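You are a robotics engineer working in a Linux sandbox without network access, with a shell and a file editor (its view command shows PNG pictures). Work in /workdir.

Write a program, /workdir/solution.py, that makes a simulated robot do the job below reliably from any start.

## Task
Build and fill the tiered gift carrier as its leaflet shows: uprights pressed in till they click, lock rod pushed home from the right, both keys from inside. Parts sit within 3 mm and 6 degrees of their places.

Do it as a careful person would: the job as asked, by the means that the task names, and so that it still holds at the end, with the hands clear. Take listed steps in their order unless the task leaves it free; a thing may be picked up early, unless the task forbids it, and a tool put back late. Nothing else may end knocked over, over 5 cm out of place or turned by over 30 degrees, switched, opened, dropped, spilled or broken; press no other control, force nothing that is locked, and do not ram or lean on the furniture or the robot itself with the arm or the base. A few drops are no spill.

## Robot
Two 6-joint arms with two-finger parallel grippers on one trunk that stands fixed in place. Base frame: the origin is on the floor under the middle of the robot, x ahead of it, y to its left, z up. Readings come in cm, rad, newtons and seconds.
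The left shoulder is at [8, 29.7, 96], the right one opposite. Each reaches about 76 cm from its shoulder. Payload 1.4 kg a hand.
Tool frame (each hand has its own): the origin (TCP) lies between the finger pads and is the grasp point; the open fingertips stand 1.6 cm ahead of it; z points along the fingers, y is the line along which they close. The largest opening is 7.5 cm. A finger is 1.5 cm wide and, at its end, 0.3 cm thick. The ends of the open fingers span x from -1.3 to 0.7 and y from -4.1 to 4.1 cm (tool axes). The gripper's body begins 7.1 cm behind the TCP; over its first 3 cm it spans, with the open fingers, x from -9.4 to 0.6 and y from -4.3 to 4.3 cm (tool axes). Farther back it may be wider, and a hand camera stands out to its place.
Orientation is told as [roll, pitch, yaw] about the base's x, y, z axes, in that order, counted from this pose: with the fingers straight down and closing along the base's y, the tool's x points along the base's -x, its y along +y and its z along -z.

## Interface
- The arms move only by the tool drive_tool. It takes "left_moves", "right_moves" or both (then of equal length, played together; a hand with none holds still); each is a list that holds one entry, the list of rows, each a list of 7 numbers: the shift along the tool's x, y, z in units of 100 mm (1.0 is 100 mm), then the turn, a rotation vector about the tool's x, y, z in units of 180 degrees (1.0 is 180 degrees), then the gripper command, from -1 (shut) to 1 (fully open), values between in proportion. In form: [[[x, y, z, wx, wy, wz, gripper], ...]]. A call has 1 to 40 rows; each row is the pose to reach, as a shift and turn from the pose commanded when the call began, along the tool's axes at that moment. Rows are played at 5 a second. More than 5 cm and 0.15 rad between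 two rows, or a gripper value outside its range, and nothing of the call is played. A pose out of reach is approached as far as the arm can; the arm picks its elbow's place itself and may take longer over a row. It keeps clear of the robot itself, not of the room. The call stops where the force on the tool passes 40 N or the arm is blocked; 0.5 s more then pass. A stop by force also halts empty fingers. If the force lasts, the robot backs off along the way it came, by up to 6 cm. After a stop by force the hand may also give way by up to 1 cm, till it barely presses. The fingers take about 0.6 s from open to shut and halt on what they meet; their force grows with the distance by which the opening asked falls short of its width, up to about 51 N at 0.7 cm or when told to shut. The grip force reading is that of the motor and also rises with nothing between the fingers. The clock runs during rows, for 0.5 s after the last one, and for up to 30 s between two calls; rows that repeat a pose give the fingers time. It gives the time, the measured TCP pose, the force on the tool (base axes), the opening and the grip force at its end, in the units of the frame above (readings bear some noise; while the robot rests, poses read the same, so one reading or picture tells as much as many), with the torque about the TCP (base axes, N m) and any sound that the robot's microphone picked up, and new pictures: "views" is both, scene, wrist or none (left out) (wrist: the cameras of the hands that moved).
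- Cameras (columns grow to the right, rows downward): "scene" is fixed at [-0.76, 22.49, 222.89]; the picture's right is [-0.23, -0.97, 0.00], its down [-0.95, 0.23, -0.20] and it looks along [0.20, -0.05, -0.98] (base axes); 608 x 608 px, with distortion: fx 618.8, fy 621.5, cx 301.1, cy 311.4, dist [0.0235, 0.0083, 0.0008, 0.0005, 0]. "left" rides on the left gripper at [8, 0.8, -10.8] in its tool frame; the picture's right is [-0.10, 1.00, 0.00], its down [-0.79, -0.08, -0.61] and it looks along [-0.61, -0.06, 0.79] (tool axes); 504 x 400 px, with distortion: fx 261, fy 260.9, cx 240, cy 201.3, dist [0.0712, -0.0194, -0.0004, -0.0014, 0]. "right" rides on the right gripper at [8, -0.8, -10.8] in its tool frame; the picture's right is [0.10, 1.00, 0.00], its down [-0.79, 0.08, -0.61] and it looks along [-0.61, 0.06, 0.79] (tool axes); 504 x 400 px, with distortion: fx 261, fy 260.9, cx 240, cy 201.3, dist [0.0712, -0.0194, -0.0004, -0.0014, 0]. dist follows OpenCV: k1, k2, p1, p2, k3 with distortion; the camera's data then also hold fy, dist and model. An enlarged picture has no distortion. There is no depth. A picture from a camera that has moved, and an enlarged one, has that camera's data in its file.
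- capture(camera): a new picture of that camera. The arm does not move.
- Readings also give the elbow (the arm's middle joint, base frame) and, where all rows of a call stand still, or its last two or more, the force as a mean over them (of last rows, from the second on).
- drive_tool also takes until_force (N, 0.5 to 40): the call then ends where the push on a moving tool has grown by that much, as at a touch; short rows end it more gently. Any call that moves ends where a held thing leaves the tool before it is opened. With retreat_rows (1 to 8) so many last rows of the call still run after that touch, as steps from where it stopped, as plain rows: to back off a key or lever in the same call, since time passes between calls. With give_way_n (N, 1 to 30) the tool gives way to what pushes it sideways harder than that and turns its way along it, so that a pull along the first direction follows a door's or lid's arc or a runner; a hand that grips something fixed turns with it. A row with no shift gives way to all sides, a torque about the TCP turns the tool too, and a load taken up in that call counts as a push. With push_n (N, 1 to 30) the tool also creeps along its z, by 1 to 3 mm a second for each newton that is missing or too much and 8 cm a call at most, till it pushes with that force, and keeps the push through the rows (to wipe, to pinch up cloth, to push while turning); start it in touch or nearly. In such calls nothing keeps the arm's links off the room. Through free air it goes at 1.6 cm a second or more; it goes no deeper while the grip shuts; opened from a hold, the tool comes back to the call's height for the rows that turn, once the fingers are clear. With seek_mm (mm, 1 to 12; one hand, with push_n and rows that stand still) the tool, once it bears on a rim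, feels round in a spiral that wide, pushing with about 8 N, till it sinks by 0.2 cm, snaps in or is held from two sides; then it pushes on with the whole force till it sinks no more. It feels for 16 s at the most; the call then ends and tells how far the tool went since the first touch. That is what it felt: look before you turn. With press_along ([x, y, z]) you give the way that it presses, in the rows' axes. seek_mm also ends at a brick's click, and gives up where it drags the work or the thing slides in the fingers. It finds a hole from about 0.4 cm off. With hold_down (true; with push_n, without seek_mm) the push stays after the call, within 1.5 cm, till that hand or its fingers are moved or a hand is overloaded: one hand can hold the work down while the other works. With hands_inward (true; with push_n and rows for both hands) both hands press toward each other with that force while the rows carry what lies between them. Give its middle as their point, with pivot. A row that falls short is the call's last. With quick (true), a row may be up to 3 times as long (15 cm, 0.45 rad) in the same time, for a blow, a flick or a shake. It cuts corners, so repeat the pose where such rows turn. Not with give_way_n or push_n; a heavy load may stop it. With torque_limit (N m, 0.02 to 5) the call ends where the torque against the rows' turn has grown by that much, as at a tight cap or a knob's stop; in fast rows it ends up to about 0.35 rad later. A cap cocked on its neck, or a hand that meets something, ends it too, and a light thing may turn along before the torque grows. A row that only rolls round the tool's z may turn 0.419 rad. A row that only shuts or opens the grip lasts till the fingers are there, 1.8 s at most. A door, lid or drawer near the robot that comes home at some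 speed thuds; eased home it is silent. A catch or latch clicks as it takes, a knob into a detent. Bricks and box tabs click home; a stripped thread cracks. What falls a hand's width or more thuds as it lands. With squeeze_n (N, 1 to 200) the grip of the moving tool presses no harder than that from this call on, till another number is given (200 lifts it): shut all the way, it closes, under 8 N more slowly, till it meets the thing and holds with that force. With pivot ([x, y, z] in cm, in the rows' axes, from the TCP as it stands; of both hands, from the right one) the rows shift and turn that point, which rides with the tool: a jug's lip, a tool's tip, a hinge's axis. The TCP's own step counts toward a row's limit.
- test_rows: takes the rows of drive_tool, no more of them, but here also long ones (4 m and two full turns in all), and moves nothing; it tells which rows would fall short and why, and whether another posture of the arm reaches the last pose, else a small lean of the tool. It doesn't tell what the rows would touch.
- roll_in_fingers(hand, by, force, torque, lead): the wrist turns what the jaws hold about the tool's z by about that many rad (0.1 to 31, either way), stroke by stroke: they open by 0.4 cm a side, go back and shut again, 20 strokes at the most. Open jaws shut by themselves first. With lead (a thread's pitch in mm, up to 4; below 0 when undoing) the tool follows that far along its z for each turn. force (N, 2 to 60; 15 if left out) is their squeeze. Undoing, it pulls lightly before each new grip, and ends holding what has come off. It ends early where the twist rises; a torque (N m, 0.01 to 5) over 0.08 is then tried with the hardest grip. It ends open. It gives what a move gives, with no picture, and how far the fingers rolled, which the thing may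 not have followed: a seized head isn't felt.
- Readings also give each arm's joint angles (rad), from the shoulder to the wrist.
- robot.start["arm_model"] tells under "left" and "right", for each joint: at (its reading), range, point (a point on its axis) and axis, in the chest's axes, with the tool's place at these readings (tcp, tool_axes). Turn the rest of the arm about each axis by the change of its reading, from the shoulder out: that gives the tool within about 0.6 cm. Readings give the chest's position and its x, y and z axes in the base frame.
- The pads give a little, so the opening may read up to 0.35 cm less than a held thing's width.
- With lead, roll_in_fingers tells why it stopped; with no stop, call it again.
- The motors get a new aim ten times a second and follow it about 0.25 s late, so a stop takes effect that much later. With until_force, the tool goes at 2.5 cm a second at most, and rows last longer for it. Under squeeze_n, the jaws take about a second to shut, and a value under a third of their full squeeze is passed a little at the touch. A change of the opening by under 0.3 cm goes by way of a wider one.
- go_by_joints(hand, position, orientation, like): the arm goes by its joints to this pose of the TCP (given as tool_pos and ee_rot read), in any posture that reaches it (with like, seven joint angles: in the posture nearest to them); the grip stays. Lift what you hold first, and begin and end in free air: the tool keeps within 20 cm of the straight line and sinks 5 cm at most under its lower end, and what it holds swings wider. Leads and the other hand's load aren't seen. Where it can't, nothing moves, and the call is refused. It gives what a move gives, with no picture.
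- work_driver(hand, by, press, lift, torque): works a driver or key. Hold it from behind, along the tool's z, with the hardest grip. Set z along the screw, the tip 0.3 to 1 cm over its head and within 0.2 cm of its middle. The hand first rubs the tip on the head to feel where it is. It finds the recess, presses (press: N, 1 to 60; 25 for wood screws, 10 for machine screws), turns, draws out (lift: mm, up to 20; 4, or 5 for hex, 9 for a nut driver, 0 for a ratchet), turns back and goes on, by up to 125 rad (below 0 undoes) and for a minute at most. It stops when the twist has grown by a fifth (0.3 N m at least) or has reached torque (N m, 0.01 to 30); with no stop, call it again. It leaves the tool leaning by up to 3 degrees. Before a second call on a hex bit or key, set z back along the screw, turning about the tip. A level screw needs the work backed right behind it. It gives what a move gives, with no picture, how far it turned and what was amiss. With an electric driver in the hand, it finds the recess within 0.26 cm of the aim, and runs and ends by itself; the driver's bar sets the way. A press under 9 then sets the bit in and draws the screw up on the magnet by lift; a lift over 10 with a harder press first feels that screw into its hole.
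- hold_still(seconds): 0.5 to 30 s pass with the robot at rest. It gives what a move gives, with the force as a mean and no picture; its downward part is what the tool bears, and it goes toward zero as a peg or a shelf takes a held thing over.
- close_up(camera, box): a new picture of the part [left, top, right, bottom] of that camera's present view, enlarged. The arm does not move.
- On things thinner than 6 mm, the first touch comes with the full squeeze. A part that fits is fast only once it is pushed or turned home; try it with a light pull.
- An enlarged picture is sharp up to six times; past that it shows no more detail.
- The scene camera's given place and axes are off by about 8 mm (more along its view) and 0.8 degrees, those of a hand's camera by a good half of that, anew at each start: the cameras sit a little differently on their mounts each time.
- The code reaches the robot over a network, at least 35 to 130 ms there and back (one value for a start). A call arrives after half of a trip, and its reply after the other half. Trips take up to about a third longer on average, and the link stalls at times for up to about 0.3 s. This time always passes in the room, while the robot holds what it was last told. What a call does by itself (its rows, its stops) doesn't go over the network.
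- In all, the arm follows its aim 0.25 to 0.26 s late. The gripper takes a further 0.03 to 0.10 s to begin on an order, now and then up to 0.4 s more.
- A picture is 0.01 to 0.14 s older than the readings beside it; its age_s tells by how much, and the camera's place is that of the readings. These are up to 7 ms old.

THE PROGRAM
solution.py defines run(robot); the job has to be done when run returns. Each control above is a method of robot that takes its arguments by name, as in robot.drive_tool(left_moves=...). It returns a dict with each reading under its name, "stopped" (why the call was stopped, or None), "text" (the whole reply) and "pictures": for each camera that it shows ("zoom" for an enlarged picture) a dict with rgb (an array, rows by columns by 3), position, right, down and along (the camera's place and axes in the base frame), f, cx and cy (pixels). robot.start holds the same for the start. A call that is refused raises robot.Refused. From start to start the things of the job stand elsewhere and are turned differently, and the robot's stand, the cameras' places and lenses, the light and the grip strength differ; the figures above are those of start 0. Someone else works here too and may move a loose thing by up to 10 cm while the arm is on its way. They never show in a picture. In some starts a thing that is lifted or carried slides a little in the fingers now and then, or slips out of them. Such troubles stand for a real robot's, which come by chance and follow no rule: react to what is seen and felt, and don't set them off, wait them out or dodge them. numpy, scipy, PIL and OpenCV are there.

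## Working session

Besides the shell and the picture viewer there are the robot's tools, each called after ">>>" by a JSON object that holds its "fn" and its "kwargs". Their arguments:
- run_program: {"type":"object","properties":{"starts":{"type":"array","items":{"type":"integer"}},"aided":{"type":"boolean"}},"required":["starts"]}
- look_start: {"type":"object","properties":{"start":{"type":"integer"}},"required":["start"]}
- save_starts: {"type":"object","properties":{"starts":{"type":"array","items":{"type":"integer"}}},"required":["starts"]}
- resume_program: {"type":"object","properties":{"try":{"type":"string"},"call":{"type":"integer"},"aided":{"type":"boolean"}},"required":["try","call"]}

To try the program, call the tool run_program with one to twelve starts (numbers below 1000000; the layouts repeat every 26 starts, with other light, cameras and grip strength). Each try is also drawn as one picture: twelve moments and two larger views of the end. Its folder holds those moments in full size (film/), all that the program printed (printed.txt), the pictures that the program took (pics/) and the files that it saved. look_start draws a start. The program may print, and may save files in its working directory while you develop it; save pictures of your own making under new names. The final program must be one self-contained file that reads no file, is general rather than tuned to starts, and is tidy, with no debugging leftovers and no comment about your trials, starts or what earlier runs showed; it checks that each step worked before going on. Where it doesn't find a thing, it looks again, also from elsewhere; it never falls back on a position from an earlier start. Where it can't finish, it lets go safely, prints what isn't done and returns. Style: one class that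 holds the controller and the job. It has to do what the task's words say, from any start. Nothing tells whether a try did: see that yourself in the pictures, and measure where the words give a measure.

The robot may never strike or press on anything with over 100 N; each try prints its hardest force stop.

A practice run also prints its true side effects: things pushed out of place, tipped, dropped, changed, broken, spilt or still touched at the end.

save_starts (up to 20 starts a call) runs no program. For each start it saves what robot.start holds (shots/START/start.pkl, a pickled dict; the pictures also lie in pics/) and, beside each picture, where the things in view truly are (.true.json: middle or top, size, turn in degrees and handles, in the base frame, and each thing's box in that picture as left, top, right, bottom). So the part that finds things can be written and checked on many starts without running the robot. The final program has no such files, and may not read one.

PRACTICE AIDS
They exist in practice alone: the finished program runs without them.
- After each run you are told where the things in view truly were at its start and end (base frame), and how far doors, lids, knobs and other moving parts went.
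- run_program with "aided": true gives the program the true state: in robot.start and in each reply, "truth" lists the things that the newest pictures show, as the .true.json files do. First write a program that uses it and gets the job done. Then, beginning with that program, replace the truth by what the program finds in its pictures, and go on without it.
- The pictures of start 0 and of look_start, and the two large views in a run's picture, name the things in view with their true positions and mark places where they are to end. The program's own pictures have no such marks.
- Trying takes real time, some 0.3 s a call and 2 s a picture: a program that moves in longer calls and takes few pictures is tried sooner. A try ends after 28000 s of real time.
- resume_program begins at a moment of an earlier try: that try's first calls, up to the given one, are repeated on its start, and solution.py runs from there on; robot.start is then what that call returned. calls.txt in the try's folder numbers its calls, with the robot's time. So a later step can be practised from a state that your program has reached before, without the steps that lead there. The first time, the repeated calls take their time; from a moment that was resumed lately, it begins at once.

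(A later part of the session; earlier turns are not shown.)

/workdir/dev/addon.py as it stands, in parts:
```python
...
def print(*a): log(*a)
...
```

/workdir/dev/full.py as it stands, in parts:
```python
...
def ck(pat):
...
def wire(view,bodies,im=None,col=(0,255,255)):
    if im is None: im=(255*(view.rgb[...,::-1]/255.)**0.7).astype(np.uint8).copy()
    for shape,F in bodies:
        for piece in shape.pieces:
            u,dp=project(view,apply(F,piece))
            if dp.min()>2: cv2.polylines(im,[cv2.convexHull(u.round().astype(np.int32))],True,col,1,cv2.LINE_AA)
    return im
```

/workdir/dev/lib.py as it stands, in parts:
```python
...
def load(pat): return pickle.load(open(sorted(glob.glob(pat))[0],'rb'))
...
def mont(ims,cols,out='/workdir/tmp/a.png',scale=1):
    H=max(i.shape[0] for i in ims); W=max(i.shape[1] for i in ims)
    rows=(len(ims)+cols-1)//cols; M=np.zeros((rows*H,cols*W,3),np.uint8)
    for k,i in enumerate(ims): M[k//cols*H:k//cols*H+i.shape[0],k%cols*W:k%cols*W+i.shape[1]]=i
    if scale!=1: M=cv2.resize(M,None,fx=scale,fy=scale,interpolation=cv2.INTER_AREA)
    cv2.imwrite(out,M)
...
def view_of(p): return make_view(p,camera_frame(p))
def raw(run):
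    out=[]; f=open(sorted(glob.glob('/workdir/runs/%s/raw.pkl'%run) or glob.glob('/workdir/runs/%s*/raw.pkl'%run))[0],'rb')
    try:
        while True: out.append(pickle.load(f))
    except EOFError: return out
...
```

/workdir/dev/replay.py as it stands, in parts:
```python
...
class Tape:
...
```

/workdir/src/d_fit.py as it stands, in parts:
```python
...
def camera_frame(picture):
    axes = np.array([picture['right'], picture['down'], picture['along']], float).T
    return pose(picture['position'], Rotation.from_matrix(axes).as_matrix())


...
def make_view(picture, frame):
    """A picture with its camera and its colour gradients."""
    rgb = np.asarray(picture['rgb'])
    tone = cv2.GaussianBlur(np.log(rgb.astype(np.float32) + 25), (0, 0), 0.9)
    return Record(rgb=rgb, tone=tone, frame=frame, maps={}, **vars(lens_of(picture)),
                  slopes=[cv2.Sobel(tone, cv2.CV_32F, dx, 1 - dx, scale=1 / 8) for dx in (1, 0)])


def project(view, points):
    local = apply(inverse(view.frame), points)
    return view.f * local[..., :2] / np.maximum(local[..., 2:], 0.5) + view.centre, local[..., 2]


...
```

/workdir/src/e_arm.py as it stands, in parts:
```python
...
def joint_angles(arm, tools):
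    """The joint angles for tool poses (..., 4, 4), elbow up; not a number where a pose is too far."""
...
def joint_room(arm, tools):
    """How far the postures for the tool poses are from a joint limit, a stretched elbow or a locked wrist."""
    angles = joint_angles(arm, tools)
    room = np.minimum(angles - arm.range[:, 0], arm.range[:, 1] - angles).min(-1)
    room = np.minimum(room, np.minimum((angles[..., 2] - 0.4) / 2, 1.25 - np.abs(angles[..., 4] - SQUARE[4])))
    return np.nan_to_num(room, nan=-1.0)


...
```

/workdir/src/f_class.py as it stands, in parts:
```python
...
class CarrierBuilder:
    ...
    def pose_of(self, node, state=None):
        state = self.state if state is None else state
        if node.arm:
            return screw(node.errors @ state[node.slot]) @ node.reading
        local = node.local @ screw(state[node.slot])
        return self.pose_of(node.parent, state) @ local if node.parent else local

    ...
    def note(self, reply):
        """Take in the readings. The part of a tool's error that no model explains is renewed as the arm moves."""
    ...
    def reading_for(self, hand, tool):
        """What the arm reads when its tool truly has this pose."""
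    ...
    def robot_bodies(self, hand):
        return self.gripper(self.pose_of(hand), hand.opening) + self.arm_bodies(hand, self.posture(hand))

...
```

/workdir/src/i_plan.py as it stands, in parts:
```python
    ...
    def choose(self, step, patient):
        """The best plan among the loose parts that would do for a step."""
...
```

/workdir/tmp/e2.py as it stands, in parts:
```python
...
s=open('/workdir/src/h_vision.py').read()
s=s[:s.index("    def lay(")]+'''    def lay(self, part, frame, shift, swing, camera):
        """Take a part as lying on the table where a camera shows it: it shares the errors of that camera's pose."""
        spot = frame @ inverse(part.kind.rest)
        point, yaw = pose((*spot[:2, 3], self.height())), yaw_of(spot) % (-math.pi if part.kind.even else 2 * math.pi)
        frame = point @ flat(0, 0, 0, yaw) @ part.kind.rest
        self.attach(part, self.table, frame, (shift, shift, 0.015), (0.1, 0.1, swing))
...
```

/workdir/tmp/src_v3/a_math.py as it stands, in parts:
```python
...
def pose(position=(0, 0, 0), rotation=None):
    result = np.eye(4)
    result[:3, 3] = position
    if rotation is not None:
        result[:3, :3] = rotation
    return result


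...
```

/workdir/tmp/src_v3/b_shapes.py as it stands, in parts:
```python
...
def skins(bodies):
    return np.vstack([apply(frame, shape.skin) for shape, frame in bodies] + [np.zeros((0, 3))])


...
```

>>> {"fn": "run_program", "kwargs": {"starts": [2,5,9,27,29,33,36,38], "aided": true}}

```text
start 2: the program ran to its end; ended at 1687 s after 1105 calls; force stops 0; side effects: wk base on the floor; wk tins on the floor; wk bars on the floor; wk tin2 on the floor; wk tin3 on the floor; wk bar0 on the floor; picture: runs/028_start2/film.png
truly, at the start (base frame, cm): carrier base middle [38.6, 13.7, 75.2], turned -96.0 degrees; round-welled tray middle [38.0, 35.5, 76.2], turned -90.0 degrees; slotted tray middle [38.6, -10.0, 76.2], turned -93.0 degrees; little tea tin middle [26.3, 60.0, 75.3], turned -155.0 degrees; little tea tin middle [38.7, 49.6, 75.3], turned 65.0 degrees; little tea tin middle [50.7, 54.1, 75.3], turned 5.0 degrees; little tea tin middle [34.2, 60.5, 75.3], turned 57.0 degrees; wrapped tea finger middle [28.7, -34.2, 75.1], turned 101.0 degrees; wrapped tea finger middle [48.5, -5.1, 75.1], turned 6.0 degrees; wrapped tea finger middle [40.6, -26.5, 75.1], turned -108.0 degrees; carrier lid middle [52.6, 38.2, 75.7], turned -93.0 degrees; lock rod middle [55.4, -8.8, 74.5], turned -89.0 degrees; carrier handle bar middle [52.1, 15.4, 74.6], turned -104.0 degrees; brass handle key middle [27.2, -14.0, 74.8], turned 1.0 degrees; brass handle key middle [25.5, -21.8, 74.8], turned -24.0 degrees; carrier upright middle [26.2, 29.1, 74.6], turned -98.0 degrees
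truly, at the end (base frame, cm): carrier base middle [41.6, -66.4, 6.6], turned 45.0 degrees; round-welled tray middle [43.6, -68.6, 6.3], turned -135.0 degrees; slotted tray middle [46.4, -71.5, 6.1], turned 45.0 degrees; little tea tin middle [41.3, -71.5, 8.7], turned 79.0 degrees; little tea tin middle [46.4, -66.3, 8.7], turned 4.0 degrees; little tea tin middle [41.1, -71.2, 3.5], turned 32.0 degrees; little tea tin middle [46.3, -66.1, 3.5], turned -123.0 degrees; wrapped tea finger middle [46.6, -71.8, 6.0], turned -138.0 degrees; carrier lid middle [48.9, -73.9, 6.0], turned 45.0 degrees; lock rod middle [50.1, -73.3, 5.8], turned 45.0 degrees; carrier handle bar middle [53.9, -78.9, 5.0], turned 46.0 degrees; brass handle key middle [70.2, -90.1, 0.7], turned -86.0 degrees; carrier upright middle [41.5, -78.8, 5.8], turned 45.0 degrees; carrier upright middle [53.9, -66.6, 5.8], turned -135.0 degrees
Stopped the right key could not be fitted
done 15

start 5: the program ran to its end; ended at 866 s after 595 calls; force stops 0; side effects: none; picture: runs/028_start5/film.png
truly, at the start (base frame, cm): carrier base middle [40.0, 3.9, 75.2], turned -79.0 degrees; round-welled tray middle [38.0, 25.5, 76.2], turned -90.0 degrees; slotted tray middle [41.5, -21.3, 76.2], turned 85.0 degrees; little tea tin middle [38.8, 47.3, 75.3], turned -37.0 degrees; little tea tin middle [30.3, 45.7, 75.3], turned -9.0 degrees; little tea tin middle [35.0, 38.4, 75.3], turned -71.0 degrees; little tea tin middle [46.3, 50.9, 75.3], turned -24.0 degrees; wrapped tea finger middle [34.8, -44.0, 75.1], turned -73.0 degrees; wrapped tea finger middle [46.5, -36.8, 75.1], turned -40.0 degrees; wrapped tea finger middle [28.2, -37.1, 75.1], turned 90.0 degrees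; carrier lid middle [54.9, 26.5, 75.7], turned -93.0 degrees; lock rod middle [55.8, -22.1, 74.5], turned -79.0 degrees; carrier handle bar middle [55.2, 4.7, 74.6], turned -87.0 degrees; brass handle key middle [38.6, -33.9, 74.8], turned -173.0 degrees; brass handle key middle [24.9, -46.1, 74.8], turned -153.0 degrees; carrier upright middle [24.8, 14.8, 74.6], turned -89.0 degrees
truly, at the end (base frame, cm): carrier base middle [39.7, 4.7, 75.2], turned -79.0 degrees; round-welled tray middle [39.6, 4.7, 78.1], turned -78.0 degrees; slotted tray middle [39.7, 4.6, 82.0], turned 102.0 degrees; little tea tin middle [41.5, 8.7, 78.1], turned 87.0 degrees; little tea tin middle [36.4, 7.7, 78.1], turned 4.0 degrees; little tea tin middle [43.0, 1.7, 78.1], turned -25.0 degrees; little tea tin middle [37.7, 0.7, 78.1], turned -22.0 degrees; carrier lid middle [39.7, 4.7, 85.3], turned -78.0 degrees; lock rod middle [55.8, -22.1, 74.5], turned -79.0 degrees; carrier handle bar middle [55.2, 4.7, 74.6], turned -87.0 degrees; brass handle key middle [38.6, -33.9, 74.8], turned -173.0 degrees; brass handle key middle [24.9, -46.1, 74.8], turned -153.0 degrees; carrier upright middle [38.0, 13.2, 84.0], turned -80.0 degrees; carrier upright middle [41.4, -3.9, 84.0], turned 102.0 degrees
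Stopped the lock rod could not be fitted
done 12

start 9: the program ran to its end; ended at 1244 s after 908 calls; force stops 0; side effects: none; picture: runs/028_start9/film.png
truly, at the start (base frame, cm): carrier base middle [43.1, -3.6, 75.2], turned -91.0 degrees; round-welled tray middle [43.0, 20.5, 76.2], turned -90.0 degrees; slotted tray middle [48.5, -27.0, 76.2], turned -91.0 degrees; little tea tin middle [31.5, 27.6, 75.3], turned 70.0 degrees; little tea tin middle [33.1, 38.6, 75.3], turned -110.0 degrees; little tea tin middle [40.0, 36.8, 75.3], turned -19.0 degrees; little tea tin middle [61.5, 40.9, 75.3], turned 111.0 degrees; wrapped tea finger middle [53.6, -47.6, 75.1], turned 0.0 degrees; wrapped tea finger middle [43.5, -40.5, 75.1], turned 108.0 degrees; wrapped tea finger middle [35.0, -47.7, 75.1], turned 109.0 degrees; carrier lid middle [57.9, 22.5, 75.7], turned -91.0 degrees; lock rod middle [62.6, -24.8, 74.5], turned -93.0 degrees; carrier handle bar middle [56.7, -1.3, 74.6], turned -78.0 degrees; brass handle key middle [36.9, -25.2, 74.8], turned 42.0 degrees; brass handle key middle [35.5, -34.6, 74.8], turned 7.0 degrees; carrier upright middle [31.3, 13.0, 74.6], turned -85.0 degrees
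truly, at the end (base frame, cm): carrier base middle [43.3, -3.5, 75.2], turned -91.0 degrees; round-welled tray middle [43.3, -3.5, 78.1], turned -91.0 degrees; slotted tray middle [43.4, -3.6, 82.0], turned -91.0 degrees; little tea tin middle [45.9, 0.0, 78.1], turned -63.0 degrees; little tea tin middle [40.8, 0.0, 78.1], turned -70.0 degrees; little tea tin middle [45.8, -7.1, 78.1], turned -104.0 degrees; carrier lid middle [43.3, -3.6, 85.3], turned -91.0 degrees; lock rod middle [43.2, -4.2, 85.8], turned -91.0 degrees; carrier handle bar middle [43.2, -3.6, 91.2], turned -91.0 degrees; brass handle key middle [43.4, 5.0, 92.6], turned 87.0 degrees; brass handle key middle [43.1, -12.1, 92.6], turned -91.0 degrees; carrier upright middle [43.1, -12.2, 84.0], turned 89.0 degrees; carrier upright middle [43.4, 5.1, 84.0], turned 89.0 degrees
done 16

start 27: the program ran to its end; ended at 1144 s after 783 calls; force stops 0; side effects: none; picture: runs/028_start27/film.png
truly, at the start (base frame, cm): carrier base middle [45.4, -11.0, 75.2], turned -87.0 degrees; round-welled tray middle [43.4, 13.0, 76.2], turned -87.0 degrees; slotted tray middle [45.7, -32.9, 76.2], turned 1.0 degrees; little tea tin middle [44.9, 29.5, 75.3], turned -175.0 degrees; little tea tin middle [39.8, 39.4, 75.3], turned -145.0 degrees; little tea tin middle [32.3, 14.2, 75.3], turned -136.0 degrees; little tea tin middle [65.3, 34.8, 75.3], turned -110.0 degrees; wrapped tea finger middle [44.3, -49.9, 75.1], turned -156.0 degrees; wrapped tea finger middle [45.4, -60.3, 75.1], turned -60.0 degrees; wrapped tea finger middle [51.8, -48.3, 75.1], turned -8.0 degrees; carrier lid middle [59.1, 15.5, 75.7], turned -82.0 degrees; lock rod middle [59.7, -37.0, 74.5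], turned -86.0 degrees; carrier handle bar middle [59.5, -8.3, 74.6], turned -89.0 degrees; brass handle key middle [36.8, -43.0, 74.8], turned -28.0 degrees; brass handle key middle [29.1, -47.7, 74.8], turned -33.0 degrees; carrier upright middle [31.6, -1.3, 74.6], turned -83.0 degrees
truly, at the end (base frame, cm): carrier base middle [45.4, -11.1, 75.2], turned -86.0 degrees; round-welled tray middle [45.4, -11.1, 78.1], turned -86.0 degrees; slotted tray middle [45.4, -11.0, 82.0], turned 94.0 degrees; little tea tin middle [47.7, -7.4, 78.1], turned 151.0 degrees; little tea tin middle [42.4, -7.7, 78.1], turned -98.0 degrees; little tea tin middle [48.3, -14.5, 78.1], turned 102.0 degrees; wrapped tea finger middle [46.0, -15.5, 82.2], turned 94.0 degrees; carrier lid middle [45.4, -11.0, 85.4], turned -86.0 degrees; lock rod middle [45.5, -11.7, 85.8], turned -86.0 degrees; carrier handle bar middle [45.4, -11.1, 91.2], turned -86.0 degrees; brass handle key middle [44.8, -2.6, 92.6], turned 91.0 degrees; brass handle key middle [45.9, -19.6, 92.6], turned -86.0 degrees; carrier upright middle [44.8, -2.4, 84.0], turned 94.0 degrees; carrier upright middle [46.0, -19.7, 84.0], turned 93.0 degrees
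done 16

start 29: the program ran to its end; ended at 1139 s after 815 calls; force stops 0; side effects: none; picture: runs/028_start29/film.png
truly, at the start (base frame, cm): carrier base middle [46.3, 6.8, 75.2], turned -94.0 degrees; round-welled tray middle [42.4, 30.2, 76.2], turned -92.0 degrees; slotted tray middle [46.7, -14.9, 76.2], turned -85.0 degrees; little tea tin middle [38.1, 49.8, 75.3], turned 68.0 degrees; little tea tin middle [48.9, 45.4, 75.3], turned -30.0 degrees; little tea tin middle [36.5, 56.5, 75.3], turned -175.0 degrees; little tea tin middle [59.1, 49.8, 75.3], turned 64.0 degrees; wrapped tea finger middle [39.2, -39.9, 75.1], turned -117.0 degrees; wrapped tea finger middle [42.9, -30.0, 75.1], turned 16.0 degrees; wrapped tea finger middle [52.5, -29.6, 75.1], turned -120.0 degrees; carrier lid middle [57.8, 28.9, 75.7], turned -97.0 degrees; lock rod middle [62.5, -16.5, 74.5], turned -93.0 degrees; carrier handle bar middle [58.5, 7.9, 74.6], turned -92.0 degrees; brass handle key middle [36.7, -19.6, 74.8], turned 174.0 degrees; brass handle key middle [30.0, -17.0, 74.8], turned 64.0 degrees; carrier upright middle [31.0, 17.3, 74.6], turned -88.0 degrees
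truly, at the end (base frame, cm): carrier base middle [46.4, 6.8, 75.2], turned -94.0 degrees; round-welled tray middle [46.5, 6.8, 78.1], turned -94.0 degrees; slotted tray middle [46.5, 6.8, 82.0], turned -94.0 degrees; little tea tin middle [49.3, 10.2, 78.1], turned 172.0 degrees; little tea tin middle [44.2, 10.5, 78.1], turned -60.0 degrees; little tea tin middle [43.7, 3.4, 78.1], turned 44.0 degrees; carrier lid middle [46.5, 6.7, 85.3], turned -94.0 degrees; lock rod middle [46.4, 6.2, 85.8], turned -94.0 degrees; carrier handle bar middle [46.5, 6.8, 91.2], turned -94.0 degrees; brass handle key middle [45.8, -1.7, 92.6], turned -94.0 degrees; brass handle key middle [47.1, 15.3, 92.6], turned 85.0 degrees; carrier upright middle [47.0, 15.5, 84.0], turned -95.0 degrees; carrier upright middle [45.8, -1.9, 84.0], turned 86.0 degrees
done 16

start 33: the program ran to its end; ended at 1024 s after 672 calls; force stops 0; side effects: none; picture: runs/028_start33/film.png
truly, at the start (base frame, cm): carrier base middle [46.5, -1.1, 75.2], turned -92.0 degrees; round-welled tray middle [42.9, 25.3, 76.2], turned -87.0 degrees; slotted tray middle [43.0, -24.5, 76.2], turned -90.0 degrees; little tea tin middle [31.7, 42.2, 75.3], turned 169.0 degrees; little tea tin middle [29.8, 25.0, 75.3], turned -65.0 degrees; little tea tin middle [39.3, 42.1, 75.3], turned 66.0 degrees; wrapped tea finger middle [45.9, -45.3, 75.1], turned -177.0 degrees; wrapped tea finger middle [59.3, -44.8, 75.1], turned -49.0 degrees; wrapped tea finger middle [53.0, -33.0, 75.1], turned -12.0 degrees; carrier lid middle [59.3, 22.1, 75.7], turned -85.0 degrees; lock rod middle [59.4, -22.8, 74.5], turned -100.0 degrees; carrier handle bar middle [59.7, 1.2, 74.6],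 turned -86.0 degrees; brass handle key middle [33.6, -33.9, 74.8], turned -97.0 degrees; brass handle key middle [35.0, -38.9, 74.8], turned 116.0 degrees; carrier upright middle [32.0, 10.3, 74.6], turned -99.0 degrees; carrier upright middle [31.9, -16.0, 74.6], turned -83.0 degrees
truly, at the end (base frame, cm): carrier base middle [46.8, -1.4, 75.2], turned -92.0 degrees; round-welled tray middle [46.7, -1.4, 78.1], turned -92.0 degrees; slotted tray middle [46.8, -1.5, 82.0], turned -92.0 degrees; little tea tin middle [49.5, 2.1, 78.1], turned 87.0 degrees; little tea tin middle [44.2, 2.2, 78.1], turned 12.0 degrees; little tea tin middle [44.0, -4.8, 78.1], turned -2.0 degrees; carrier lid middle [46.8, -1.5, 85.3], turned -92.0 degrees; lock rod middle [46.8, -2.0, 85.8], turned -92.0 degrees; carrier handle bar middle [46.8, -1.4, 91.2], turned -92.0 degrees; brass handle key middle [35.4, -2.0, 74.8], turned 82.0 degrees; brass handle key middle [35.0, -38.9, 74.8], turned 116.0 degrees; carrier upright middle [47.0, 7.3, 84.0], turned -92.0 degrees; carrier upright middle [46.5, -10.1, 84.0], turned 88.0 degrees
Stopped the left key could not be fitted
done 14

start 36: the program ran to its end; ended at 1292 s after 870 calls; force stops 0; side effects: none; picture: runs/028_start36/film.png
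truly, at the start (base frame, cm): carrier base middle [40.5, -2.6, 75.2], turned -85.0 degrees; round-welled tray middle [38.0, 23.1, 76.2], turned -86.0 degrees; slotted tray middle [42.9, -23.9, 76.2], turned -89.0 degrees; little tea tin middle [41.4, 44.5, 75.3], turned 85.0 degrees; little tea tin middle [38.9, 37.9, 75.3], turned 171.0 degrees; little tea tin middle [27.4, 45.5, 75.3], turned 21.0 degrees; little tea tin middle [51.9, 38.7, 75.3], turned -134.0 degrees; wrapped tea finger middle [34.0, -46.1, 75.1], turned -172.0 degrees; wrapped tea finger middle [33.1, -31.2, 75.1], turned -10.0 degrees; wrapped tea finger middle [50.6, -46.5, 75.1], turned 16.0 degrees; carrier lid middle [53.3, 20.4, 75.7], turned -90.0 degrees; lock rod middle [57.1, -31.1, 74.5], turned -96.0 degrees; carrier handle bar middle [56.6, -4.0, 74.6], turned -91.0 degrees; brass handle key middle [23.4, -33.9, 74.8], turned -142.0 degrees; brass handle key middle [25.0, -38.8, 74.8], turned -8.0 degrees; carrier upright middle [27.2, 7.6, 74.6], turned -90.0 degrees
truly, at the end (base frame, cm): carrier base middle [40.3, -2.7, 75.2], turned -85.0 degrees; round-welled tray middle [40.4, -2.6, 78.1], turned -85.0 degrees; slotted tray middle [40.5, -2.7, 82.0], turned -84.0 degrees; little tea tin middle [42.6, 1.2, 78.1], turned -150.0 degrees; little tea tin middle [43.4, -5.9, 78.1], turned -167.0 degrees; little tea tin middle [37.5, 0.6, 78.1], turned -92.0 degrees; little tea tin middle [38.2, -6.4, 78.1], turned -126.0 degrees; carrier lid middle [40.4, -2.7, 85.3], turned -85.0 degrees; lock rod middle [40.4, -3.3, 85.8], turned -84.0 degrees; carrier handle bar middle [40.4, -2.7, 91.2], turned -84.0 degrees; brass handle key middle [41.1, -11.2, 92.6], turned -84.0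 degrees; brass handle key middle [39.6, 5.8, 92.6], turned 95.0 degrees; carrier upright middle [41.2, -11.3, 84.0], turned 95.0 degrees; carrier upright middle [39.5, 6.0, 84.0], turned 96.0 degrees
done 16

start 38: the program ran to its end; ended at 1373 s after 935 calls; force stops 0; side effects: none; picture: runs/028_start38/film.png
truly, at the start (base frame, cm): carrier base middle [43.3, 8.7, 75.2], turned -84.0 degrees; round-welled tray middle [42.8, 31.1, 76.2], turned -86.0 degrees; slotted tray middle [47.4, -14.5, 76.2], turned 174.0 degrees; little tea tin middle [48.1, 44.2, 75.3], turned -113.0 degrees; little tea tin middle [39.9, 56.4, 75.3], turned -3.0 degrees; little tea tin middle [56.1, 44.3, 75.3], turned -120.0 degrees; little tea tin middle [50.2, 57.0, 75.3], turned 136.0 degrees; wrapped tea finger middle [44.8, -30.5, 75.1], turned 99.0 degrees; wrapped tea finger middle [60.2, -35.9, 75.1], turned -146.0 degrees; wrapped tea finger middle [46.9, -41.1, 75.1], turned -46.0 degrees; carrier lid middle [58.7, 29.1, 75.7], turned -90.0 degrees; lock rod middle [58.8, -18.5, 74.5], turned -91.0 degrees; carrier handle bar middle [59.3, 8.6, 74.6], turned -86.0 degrees; brass handle key middle [32.3, -19.4, 74.8], turned -154.0 degrees; brass handle key middle [39.0, -36.8, 74.8], turned 166.0 degrees; carrier upright middle [31.6, 22.6, 74.6], turned -87.0 degrees
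truly, at the end (base frame, cm): carrier base middle [43.4, 8.5, 75.2], turned -84.0 degrees; round-welled tray middle [43.4, 8.5, 78.1], turned -84.0 degrees; slotted tray middle [43.4, 8.5, 82.0], turned -84.0 degrees; little tea tin middle [45.6, 12.5, 78.1], turned 0.0 degrees; little tea tin middle [46.4, 5.3, 78.1], turned -50.0 degrees; little tea tin middle [40.5, 11.7, 78.1], turned -129.0 degrees; little tea tin middle [41.2, 4.7, 78.1], turned 105.0 degrees; carrier lid middle [43.4, 8.5, 85.3], turned -84.0 degrees; lock rod middle [43.5, 7.8, 85.8], turned -83.0 degrees; carrier handle bar middle [43.4, 8.4, 91.2], turned -84.0 degrees; brass handle key middle [44.3, 0.0, 92.6], turned -83.0 degrees; brass handle key middle [42.5, 17.0, 92.6], turned 96.0 degrees; carrier upright middle [42.4, 17.1, 84.0], turned 96.0 degrees; carrier upright middle [44.3, -0.2, 84.0], turned 97.0 degrees
done 16
```

```bash
cd /workdir; W=700 ./sm 028; cat > dev/errs.py <<'E'
import sys,glob,re,numpy as np,collections
D=collections.defaultdict(list)
for d in sorted(glob.glob('/workdir/runs/%s*'%sys.argv[1])):
    for l in open(d+'/log.txt'):
        if ' ERR ' in l:
            v=[np.array(x.split(),float) for x in re.findall(r'\[([^]]*)\]',l)]; D[l.split()[4]].append((v[0],v[1],d[-7:],l.split()[0]))
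for k,L in D.items():
    e=np.array([x[0] for x in L]); s=np.array([x[1] for x in L]); w=sorted(L,key=lambda x:-np.abs(x[0][:2]).max())[:3]
    print('%-8s n%3d'%(k,len(L)),'mean',e.mean(0).round(2),'sd',e.std(0).round(2),'claimed',np.sqrt((s**2).mean(0)).round(2),'worst',*['%s@%s %s'%(x[2].split('t')[-1],x[3],x[0]) for x in w])
E
python3 dev/errs.py 028; grep -c RETHOUGHT runs/028*/log.txt
```

```text
== 028_start2 calls 1105 real 1859 done 15
521 lock rod: r3.62/w1.45 a7 a5 a3 a6 a3 a4 >push_home !639 it does not sit in its place! >recover r0.48/w1.45 a4 >push_home = [-.03 .09 -.10].3 
746 left key: l2.94/w1.4 a41 a17FAIL a13FAIL a5 >push_home = [.02 -.09 -.06]1.2 
922 right key: r3.34/w1.16 a12 >push_home !1024 it does not sit in its place! >recover r3.62/w1.4 !1044 it is not held as it should be! >recover !1046 the arm is held back! >put_away >set_down !1053 stopped in row 6 (right hand): the arm was blocked (hand on something outside); th! >recover >put_away >set_down !1059 stopped in row 18 (right hand): the arm was blocked (hand on something outside); t! >recover >put_away >set_down !1066 stopped in row 20 (right hand): the arm was blocked (hand on something outside); t! >recover !1067 stopped in row 1 (right hand): the held thing left the tool; the commanded pose is! >put_away >set_down !1073 stopped in row 9 (right hand): the arm was blocked (ha
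== 028_start27 calls 783 real 1274 done 16
252 front right tin: l1.21/w4.18 !257 it has been moved! >recover l1.54/w4.18 a3 = [-.05 -.00 .04].3 
425 middle tea finger: r0.49/w2.97 a15FAIL a4 = [.02 -.04 -.04].3 
475 lid: l0.67/w2.78 a9 a13 a3 = [.02 -.02 .11].3 
== 028_start29 calls 815 real 1311 done 16
301 slotted tray: r0.43/w0.45 a5 a10 a2 = [.07 -.04 -.10].3 
395 right tea finger: r2.12/w2.97 a11 a12 = [.01 -.08 .02].6 
== 028_start33 calls 672 real 1127 done 14
387 middle tea finger: r0.62/w2.97 a10 = [-.03 -.10 -.13]2.1 
595 left key: r2.30/w1.4 !629 the arm does not reach! >recover >put_away >set_down a3 !648 the arm is held back! >recover !651 the arm is held back! >recover !654 the arm is held back! >recover !657 the arm is held back! >recover !660 the arm is held back! >recover !663 the arm is held back! >recover !666 the arm is held back! !668 the arm is held back! !670 the arm is held back! !672 the arm is held back!
== 028_start36 calls 870 real 1410 done 16
98 round-welled tray: l0.32/w0.45 a10 a8 a2 = [-.03 .01 .01].2 
335 left tea finger: >recover r1.61/w2.97 a7 !378 it does not sit in its place! >recover r4.43/w2.97 a10 = [-.09 .08 .03].4 
655 handle bar: r0.65/w3.6 !659 the arm touched something! >recover !661 the arm touched something! >recover r1.12/w3.6 a5 = [.03 -.00 .08].8 
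759 right key: r1.66/w1.4 !764 it has been moved! >recover r4.16/w1.4 !775 it has been moved! >recover r6.43s/w1.4 >set_down a4 l1.84/w1.4 a6 >push_home = [.02 .04 -.01].9
== 028_start38 calls 935 real 1415 done 16
94 right upright: l4.72s/w3.6 !98 the arm does not reach! >recover l6.60s/w3.6 !103 the arm does not reach! >recover l8.14s/w3.6 >set_down a5FAIL r0.98/w3.6 !145 it is not held as it should be! >recover >scan >scan !162 no hand can take it there! >recover r3.95/w3.6 a5 ~snap = [.14 -.09 -.06].2 
523 middle tea finger: r0.72/w2.97 a16 = [.03 -.01 .03].3 
== 028_start5 calls 595 real 1050 done 12
96 round-welled tray: l0.32/w0.45 a7 a11 a2 = [-.01 -.01 .02].2 
379 right tea finger: r4.66/w2.97 !394 the arm does not reach! >recover >put_away >set_down a4 r2.08/w2.97 a8 a10 = [.00 .05 -.02].6 
556 lock rod: r1.44/w1.45 !560 the arm does not reach! >recover r3.24/w1.45 !565 the arm does not reach! >recover r5.24/w1.45 !570 the arm does not reach! >recover r6.75/w1.45 !575 the arm does not reach! >recover r7.78/w1.45 !580 the arm does not reach! >recover r9.24/w1.45 !585 the arm does not reach! >recover r10.70s/w1.45 !590 the arm does not reach! >recover r11.38/w1.45 !595 the arm does not reach!
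== 028_start9 calls 908 real 1456 done 16
360 right tea finger: r1.57/w2.97 a12 = [-.04 .07 .05]1.0 
403 middle tea finger: r0.39/w2.97 a15FAIL a12 = [-.07 -.02 -.07].5 
511 lock rod: r1.77/w1.45 a3 a5 a3 a6 a4 !610 the arm is held back! !616 the arm is held back! >recover >put_away >set_down a4 r1.29/w1.45 a3 a5 a2 a6 a3 a2 >push_home = [.03 -.09 .07].3 
upright  n 32 mean [6.08 1.5  2.12] sd [7.89 4.14 3.67] claimed [0.03 0.03 0.04] worst 2@101 [17.74 -0.43  2.93] 29@98 [17.72  0.26  3.08] 5@85 [17.49  0.36  1.39]
round    n 42 mean [ 0.   -0.01 -0.02] sd [0.05 0.05 0.09] claimed [0.06 0.05 0.1 ] worst 27@113 [-0.06  0.14 -0.12] 5@117 [-0.13 -0.03  0.03] 38@226 [-0.05 -0.1  -0.25]
tin      n 96 mean [-0.01 -0.05  0.01] sd [0.07 0.13 0.05] claimed [0.02 0.06 0.04] worst 33@202 [-0.03 -0.28  0.03] 33@193 [ 0.04 -0.27  0.05] 2@186 [-0.08 -0.26  0.03]
slotted  n 42 mean [-0.   -0.03 -0.02] sd [0.05 0.07 0.1 ] claimed [0.05 0.05 0.1 ] worst 5@315 [-0.17 -0.02  0.15] 2@319 [ 0.16 -0.1   0.27] 2@329 [-0.08  0.15 -0.11]
finger   n 83 mean [ 0.01 -0.04 -0.05] sd [0.06 0.18 0.11] claimed [0.03 0.08 0.11] worst 36@448 [ 0.17 -0.41 -0.06] 36@457 [ 0.16 -0.4  -0.09] 38@543 [-0.07  0.4   0.12]
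lid      n 41 mean [-0.02 -0.02  0.36] sd [0.05 0.06 0.04] claimed [0.02 0.02 0.02] worst 36@530 [ 0.05 -0.18  0.35] 38@606 [-0.16 -0.02  0.37] 27@502 [ 0.03 -0.12  0.39]
rod      n 94 mean [ 0.17 -0.07 -0.06] sd [0.13 0.32 0.37] claimed [0.09 0.06 0.22] worst 2@552 [0.36 0.95 0.11] 2@546 [0.31 0.93 0.25] 2@568 [0.55 0.85 0.11]
bar      n 21 mean [-0.01  0.02 -0.08] sd [0.1  0.05 0.08] claimed [0.03 0.03 0.07] worst 27@659 [-0.22 -0.   -0.14] 36@686 [ 0.18 -0.   -0.02] 27@653 [ 0.16  0.08 -0.12]
key      n 45 mean [ 0.07  0.06 -0.14] sd [0.26 0.22 0.19] claimed [0.09 0.04 0.07] worst 2@947 [ 0.1   0.6  -0.11] 2@965 [ 0.04  0.59 -0.1 ] 27@753 [ 0.54  0.09 -0.54]
runs/028_start2/log.txt:23
runs/028_start27/log.txt:9
runs/028_start29/log.txt:11
runs/028_start33/log.txt:9
runs/028_start36/log.txt:14
runs/028_start38/log.txt:15
runs/028_start5/log.txt:3
runs/028_start9/log.txt:24
```

```bash
cd /workdir && cat > tmp/t41.py <<'E'
exec(open('/workdir/dev/full.py').read())
c=ck('/workdir/runs/028_start5/ck_*_s12.pkl')
st=c.steps[12]; p=c.choose(st,True); h=p.hand
for T in (p.pick,p.pick@pose(-5*Z)):
    print(joint_angles(h.arm,T),joint_room(h.arm,T)); R=c.reading_for(h,T); print(joint_angles(h.arm,R),joint_room(h.arm,R))
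print(h.arm.range.T, c.state[h.slot])
E
python3 tmp/t41.py; ./l2 028_start5 556 561 | cut -c1-150;  ./l2 028_start33 600 652 | grep -v "see " | cut -c1-150
```

```text
[-0.168  1.122  1.007  0.896  1.534  1.249] 0.3037048389720571
[-0.274    nan    nan    nan  1.562  1.239] -1.0
[-0.172  1.02   1.002  1.003  1.533  1.245] 0.3010376421022713
[-0.274    nan    nan    nan  1.562  1.239] -1.0
[[-2.583 -1.536  0.035 -1.536  0.035 -2.059]
 [ 1.22   2.059  3.054  1.536  3.107  2.059]] [-1.635  0.186  0.092  0.63   0.187 -3.362 -0.     0.664  0.41   0.977  0.614 -0.004  1.541  1.999 -0.503 -1.784 -4.841 -0.196  0.002 -0.005 -0.001  0.012 -0.006  0.009]
556 >do lock rod
556 plan ('right', 'cost 1.44', '', 'w', 1.45, 'z', '[.12 .02 -.99]')
556 >take rod
556 >travel left [4.00 55.00 100.00]
559 mv l 55 lead [.04 -.05 -.03] F [0.2 0. 0.4] 
559 >travel right [56.63 -33.92 80.63] 
560 mv r 1 lead [-.11 .01 -.05] F [-0.1 0.6 -0.9] 
560 SETBACK the arm does not reach
560 SETBACK the arm does not reach
560 SETBACK the arm does not reach
560 >recover
560 >overview
561 see scene f1480 0.4s base.91/211(0.1) upr.96/67(0.1) upr.86/95(0.0) rou.96/55(0.0) slo.93/90(0.0) lid.98/400(0.8) rod.98/81(0.0) bar.94/198(0.0) k
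602 mv r 43 lead [-.03 .03 -.18] F [-0.5 -0.4 0.1] 
605 mv r 4 lead [-.17 -.27 -.19] F [0.8 0.1 0.9] 
607 mv r 3 lead [-.04 -.18 -.15] F [-1.6 -0.4 0.3] 
608 mv r 1 lead [.05 -.10 -.06] F [-0.9 -0.1 0.5] 
609 mv r 1 lead [-.01 -.12 -.07] F [ 0.3 -0.7 -1. ] 
610 mv r 1 lead [-.07 -.03 -.06] F [-1.5 0.3 1.2] squeeze_n 
611 mv r 4 lead [.16 .03 .24] F [-0.1 0.6 -1.5] 
612 >insert key left key
612 >travel right [46.34 2.12 95.58]
614 mv r 39 lead [-.17 .25 .20] F [3.1 2. 0.3] 
615 >line_up right left key [-5.50 .00 19.38] 
616 mv r 1 lead [-.44 -.31 -.49] F [-0.8 -1.7 -1.7] 
617 mv r 1 lead [-.75 -.74 -.62] F [-0.9 -1.3 -0.8] 
618 mv r 2 lead [.29 .10 1.23] F [ 0.3 1. -0.4] 
618 >watch right 
620 DRIFT 1.27 2.89
620 RETHOUGHT arm
620 ERR key [.49 .28 -.02] sd [.16 .04 .08] world [-.41 -1.34 .02]
621 mv r 1 lead [-.04 .06 -.09] F [-1.4 -1.3 -0.7] 
622 mv r 3 lead [.01 .08 .24] F [ 1.1 1.3 -0.2] 
622 >watch right 
624 RETHOUGHT arm
624 ERR key [-.06 .22 -.00] sd [.14 .03 .07] world [-.43 -.78 .03]
625 mv r 1 lead [-.25 .05 -.32] F [-1.4 -0.4 -1.5] 
626 mv r 1 lead [-1.06 -.35 -.23] F [-1. -1.3 -0.3] 
627 mv r 2 lead [-.08 .06 .22] F [3.1 1.4 1. ] 
627 >watch right 
629 DRIFT .55 .56
629 ERR key [-.10 .23 .00] sd [.11 .02 .07] world [-.41 -.73 .04]
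629 SETBACK the arm does not reach
629 SETBACK the arm does not reach
629 SETBACK the arm does not reach
629 >recover
629 >withdraw right
630 mv r 5 lead [-.75 -.55 1.56] F [-0.3 -1.3 -0.4] 
630 >overview
635 >put_away right
635 >set_down right [34.84 -2.76 74.03]
635 >travel right [34.64 -4.08 78.84]
637 mv r 35 lead [-.58 -.41 1.31] F [-2. -0.7 0. ] 
638 >advance right [34.64 -4.11 76.26] 
639 mv r 2 lead [-.79 -.34 1.44] F [ 2.7 0.9 -1. ] nose[.03 .23 1.29][-.04 .24 -.19]
640 mv r 2 lead [-.86 -.34 1.30] F [0.3 0.2 0.2] nose[-.01 .06 .60][-.04 .35 -.09]
641 mv r 1 lead [-.76 -.24 1.26] F [-0.6 0.3 1.1] nose[.10 -.10 .04][-.32 -.33 -.06]
641 <advance True
641 >let_go right [34.84 -2.76 74.03]
642 mv r 1 lead [-.75 -.26 1.24] F [ 0.3 -0.7 1.3] 
642 >withdraw right
643 mv r 4 lead [-.62 -.29 1.77] F [ 2. 2. -0.9] 
644 >overview
644 >travel right [4.00 -55.00 100.00]
647 mv r 57 lead [-.59 .40 3.23] F [-0.7 0.8 0.7] 
648 mv r 2 lead [-.41 .06 3.22] F [0. 0.3 0. ] 
648 SETBACK the arm is 
648 SETBACK the arm is 
648 SETBACK the arm is 
648 SETBACK the arm is 
648 >recover
649 mv r 2 lead [-.37 .08 3.16] F [-0.1 -1.8 0.5] 
649 >overview
649 >travel right [4.00 -55.00 100.00]
650 mv r 7 lead [-.62 .19 3.68] F [ 0.3 -0.2 0.1] 
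651 mv r 2 lead [-.34 .09 3.23] F [-0.6 1. 0. ] 
651 SETBACK the arm is 
651 SETBACK the arm is 
651 SETBACK the arm is 
651 SETBACK the arm is 
651 >recover
652 mv r 2 lead [-.41 -.05 3.22] F [-0.3 -0.6 -0.8] 
652 >overview
652 >travel right [4.00 -55.00 100.00]
```

```bash
cd /workdir && cat > dev/txt.py <<'E'
exec(open('/workdir/dev/lib.py').read()); import sys
for e in raw(sys.argv[1]):
    if e['name']=='drive_tool' and int(sys.argv[2])<=e['n']<=int(sys.argv[3]):
        h='left' if 'left_moves' in e['kw'] else 'right'
        x=[l for l in e['r']['text'].split('\n') if not l.startswith(('time','left_','right_','chest','stops so')) and 'joints allow' not in l]
        if x or len(sys.argv)>4: print(e['n'],h,e['r'][h+'_tool_pos'],np.round(e['r'][h+'_joint angles'],2),x)
E
python3 dev/txt.py 028_start33 612 631 1; python3 dev/txt.py 028_start36 650 665;  python3 dev/txt.py 028_start9 590 620; python3 dev/txt.py 028_start2 900 1060; grep -c DRIFT runs/028*/log.txt
```

```text
613 right [47.51, -14.28, 98.17] [0.34 0.5  0.   1.19 1.09 1.61 0.37] []
614 right [46.92, 3.84, 96.11] [ 0.65  0.91  0.    0.6   1.26  1.24 -0.86] []
616 right [46.98, 4.84, 97.29] [ 0.67  1.03  0.    0.32  1.4   1.27 -0.86] []
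617 right [47.05, 4.7, 96.69] [ 0.67  1.02  0.    0.36  1.38  1.27 -0.86] []
618 right [46.54, 3.95, 95.66] [ 0.66  0.98  0.    0.48  1.35  1.26 -0.87] []
621 right [46.84, 4.26, 96.27] [ 0.66  0.96  0.    0.5   1.31  1.25 -0.86] []
622 right [47.05, 3.36, 97.28] [ 0.65  0.87  0.    0.62  1.25  1.25 -0.87] []
625 right [47.18, 4.0, 97.13] [ 0.66  1.02  0.    0.34  1.41  1.27 -0.86] []
626 right [47.61, 4.33, 96.4] [ 0.66  1.03  0.    0.35  1.38  1.27 -0.86] ["right hand out of reach, approached as far as the arm can: row 1 (row 1: the arm can't take that pose from this posture; short by 0.6 cm and 0.035 rad)"]
627 right [47.66, 3.46, 96.43] [ 0.64  0.92  0.    0.56  1.27  1.26 -0.88] []
630 right [48.03, 3.95, 99.08] [ 0.65  1.01  0.    0.29  1.41  1.26 -0.88] ["right hand out of reach, approached as far as the arm can: row 4 (row 4: the arm can't take that pose from this posture; short by 0.9 cm and 0.0 rad)"]
659 right [60.03, -10.36, 84.85] [ 0.22  0.99  0.    0.99  0.74  0.86 -1.24] ['the right forearm leant on something, up to 11 N']
660 right [60.48, -10.37, 85.12] [ 0.21  0.99  0.    0.98  0.72  0.86 -1.24] ['the right forearm leant on something, up to 10 N']
661 right [46.5, -46.49, 87.95] [-0.46  0.7   0.    1.28  1.04  1.2  -0.74] ['the right forearm leant on something, up to 7 N']
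1053 right [51.28, -4.33, 92.47] [ 0.47  0.4   0.    1.82  0.09  1.21 -1.03] ['stopped in row 6 (right hand): the arm was blocked (hand on something outside); the commanded pose is now the measured one']
1059 right [51.77, -9.74, 92.76] [ 0.22  0.5   0.    1.62  0.44  0.73 -1.16] ['stopped in row 18 (right hand): the arm was blocked (hand on something outside); the commanded pose is now the measured one']
runs/028_start2/log.txt:0
runs/028_start27/log.txt:0
runs/028_start29/log.txt:0
runs/028_start33/log.txt:2
runs/028_start36/log.txt:0
runs/028_start38/log.txt:0
runs/028_start5/log.txt:0
runs/028_start9/log.txt:0
```

```bash
cd /workdir && cat > tmp/t42.py <<'E'
exec(open('/workdir/dev/replay.py').read())
c=ck('/workdir/runs/028_start36/ck_*_s13.pkl'); T=Tape('028_start36')
print(c.limit,c.front)
ims=[]
for n in (659,660,661):
    c.note(T.by[n]['r']); h=c.hands[1]; B=c.robot_bodies(h)
    print(n,[ (c.limit[3]-skins([b])@c.limit[:3]).min().round(1) for b in B], skins(B[-1:])[(skins(B[-1:])@c.limit[:3]).argmax()])
c.note(T.by[659]['r'])
p=T.start['pictures']['scene']; v=make_view(p,c.pose_of(c.scene))
im=wire(v,c.robot_bodies(c.hands[1]))
a=c.limit[:3]; b=np.cross(Z,a)
for z in (74,104):
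    u,_=project(v,np.array([a*c.limit[3]+b*t+Z*z for t in (-70,70)])); cv2.line(im,*[tuple(x) for x in u.round().astype(int).tolist()],(0,0,255),1)
cv2.imwrite('/workdir/tmp/a.png',cv2.resize(im,None,fx=1.7,fy=1.7,interpolation=cv2.INTER_CUBIC))
E
python3 tmp/t42.py; ./l2 028_start36 655 662 | cut -c1-150
```

```text
[ 1.    -0.004  0.    64.78 ] 21.701021481767867
659 [np.float64(0.3), np.float64(6.3), np.float64(1.0), np.float64(28.5), np.float64(5.2), np.float64(-2.3)] [ 67.029 -20.669 100.597]
660 [np.float64(-0.1), np.float64(5.8), np.float64(0.7), np.float64(28.6), np.float64(5.2), np.float64(-2.4)] [ 67.124 -20.753 100.96 ]
661 [np.float64(10.1), np.float64(12.2), np.float64(10.6), np.float64(34.8), np.float64(14.1), np.float64(9.4)] [ 55.151 -52.919 104.835]
655 >do handle bar
655 plan ('right', 'cost .65', '', 'w', 3.6, 'z', '[.04 .67 -.74]')
655 >take bar
655 >travel right [56.81 -12.51 79.32] 
656 mv r 1 lead [-.05 .00 .03] F [ 0.6 -0.9 -0.3] 
659 mv r 46 lead [-3.63 -.42 -5.47] F [-2. 0.2 2. ] the right forearm leant on something, up to 11 N 
659 SETBACK the arm touched something
659 SETBACK the arm touched something
659 SETBACK the arm touched something
659 >recover
660 mv r 3 lead [-1.54 -.12 -1.91] F [3.7 0.7 0. ] the right forearm leant on something, up to 10 N 
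660 >overview
660 >travel right [4.00 -55.00 100.00]
661 mv r 47 lead [-.07 .09 .24] F [ 1. -0.2 -0.4] the right forearm leant on something, up to 7 N 
661 SETBACK the arm touched something
661 SETBACK the arm touched something
661 SETBACK the arm touched something
661 SETBACK the arm touched something
661 >recover
661 >overview
661 >travel right [4.00 -55.00 100.00]
```

View /workdir/tmp/a.png

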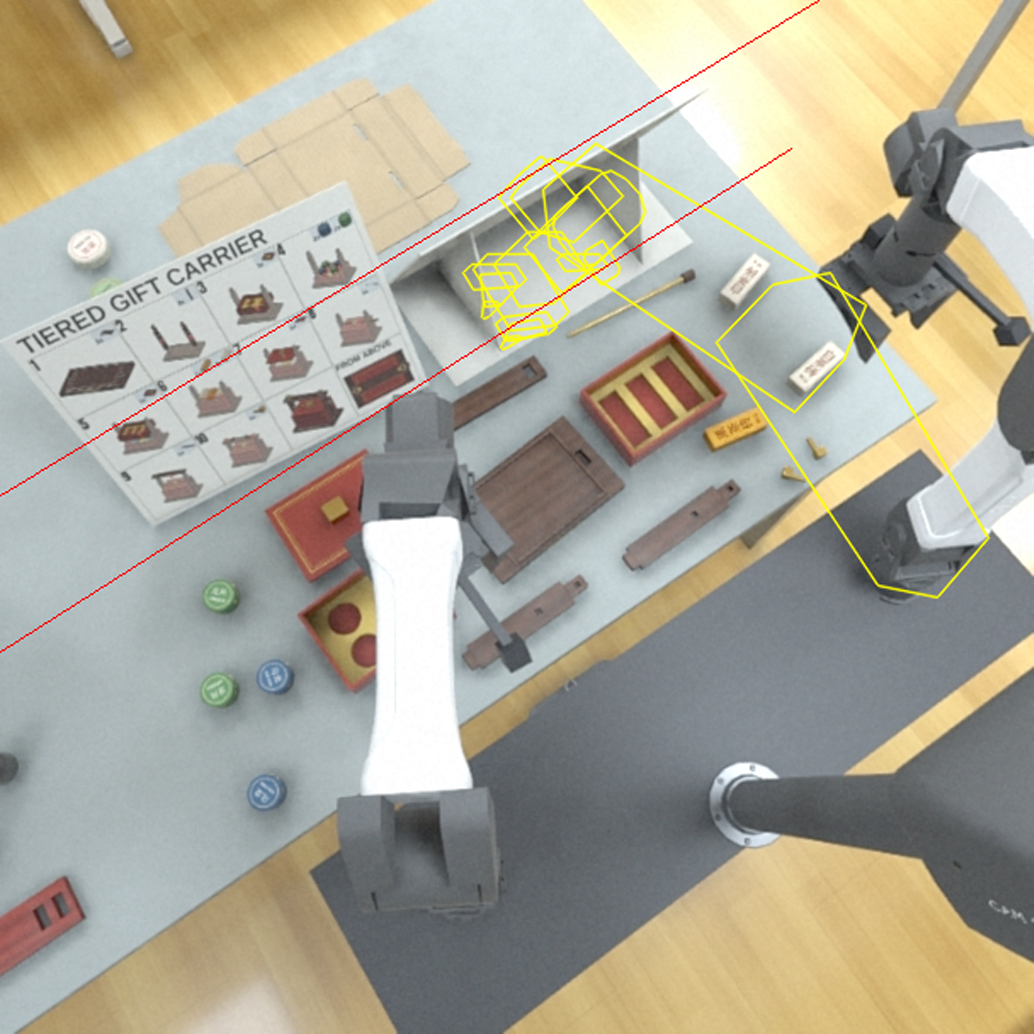

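```bash
cd /workdir && ls shots; cat > tmp/t43.py <<'E'
exec(open('/workdir/dev/lib.py').read()); import json
ims=[]
for k in range(12):
    st=pickle.load(open('/workdir/shots/%d/start.pkl'%k,'rb')); p=st['pictures']['scene']; v=view_of(p)
    f=glob.glob('/workdir/shots/%d/**/*scene*.true.json'%k,recursive=True)[0]; T=json.load(open(f)); T=T if isinstance(T,list) else T.get('things') or T.get('truth') or list(T.values())[0]
    gx,gy=np.meshgrid(np.arange(95,20,-0.25),np.arange(70,-70,-0.25),indexing='ij')
    u=project(v,np.dstack([gx,gy,np.full(gx.shape,74.)]))[0].astype(np.float32); im=cv2.remap(v.rgb[...,::-1].copy(),u,None,cv2.INTER_LINEAR)
    for x in (60,70): cv2.line(im,(0,(95-x)*4),(560,(95-x)*4),(0,0,255),1)
    cv2.putText(im,'%d cam %s'%(k,np.round(p['position'][:2])),(4,14),0,0.5,(255,0,0),2); ims.append(im)
    if k==0: print([t['name'] for t in T])
mont(ims,3,scale=0.95)
E
python3 tmp/t43.py
```

```text
0
1
10
11
12
2
3
4
5
6
7
8
9
['carrier base', 'round-welled tray', 'slotted tray', 'little tea tin', 'little tea tin', 'little tea tin', 'little tea tin', 'wrapped tea finger', 'wrapped tea finger', 'wrapped tea finger', 'carrier lid', 'lock rod', 'carrier handle bar', 'brass handle key', 'brass handle key', 'carrier upright']
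```

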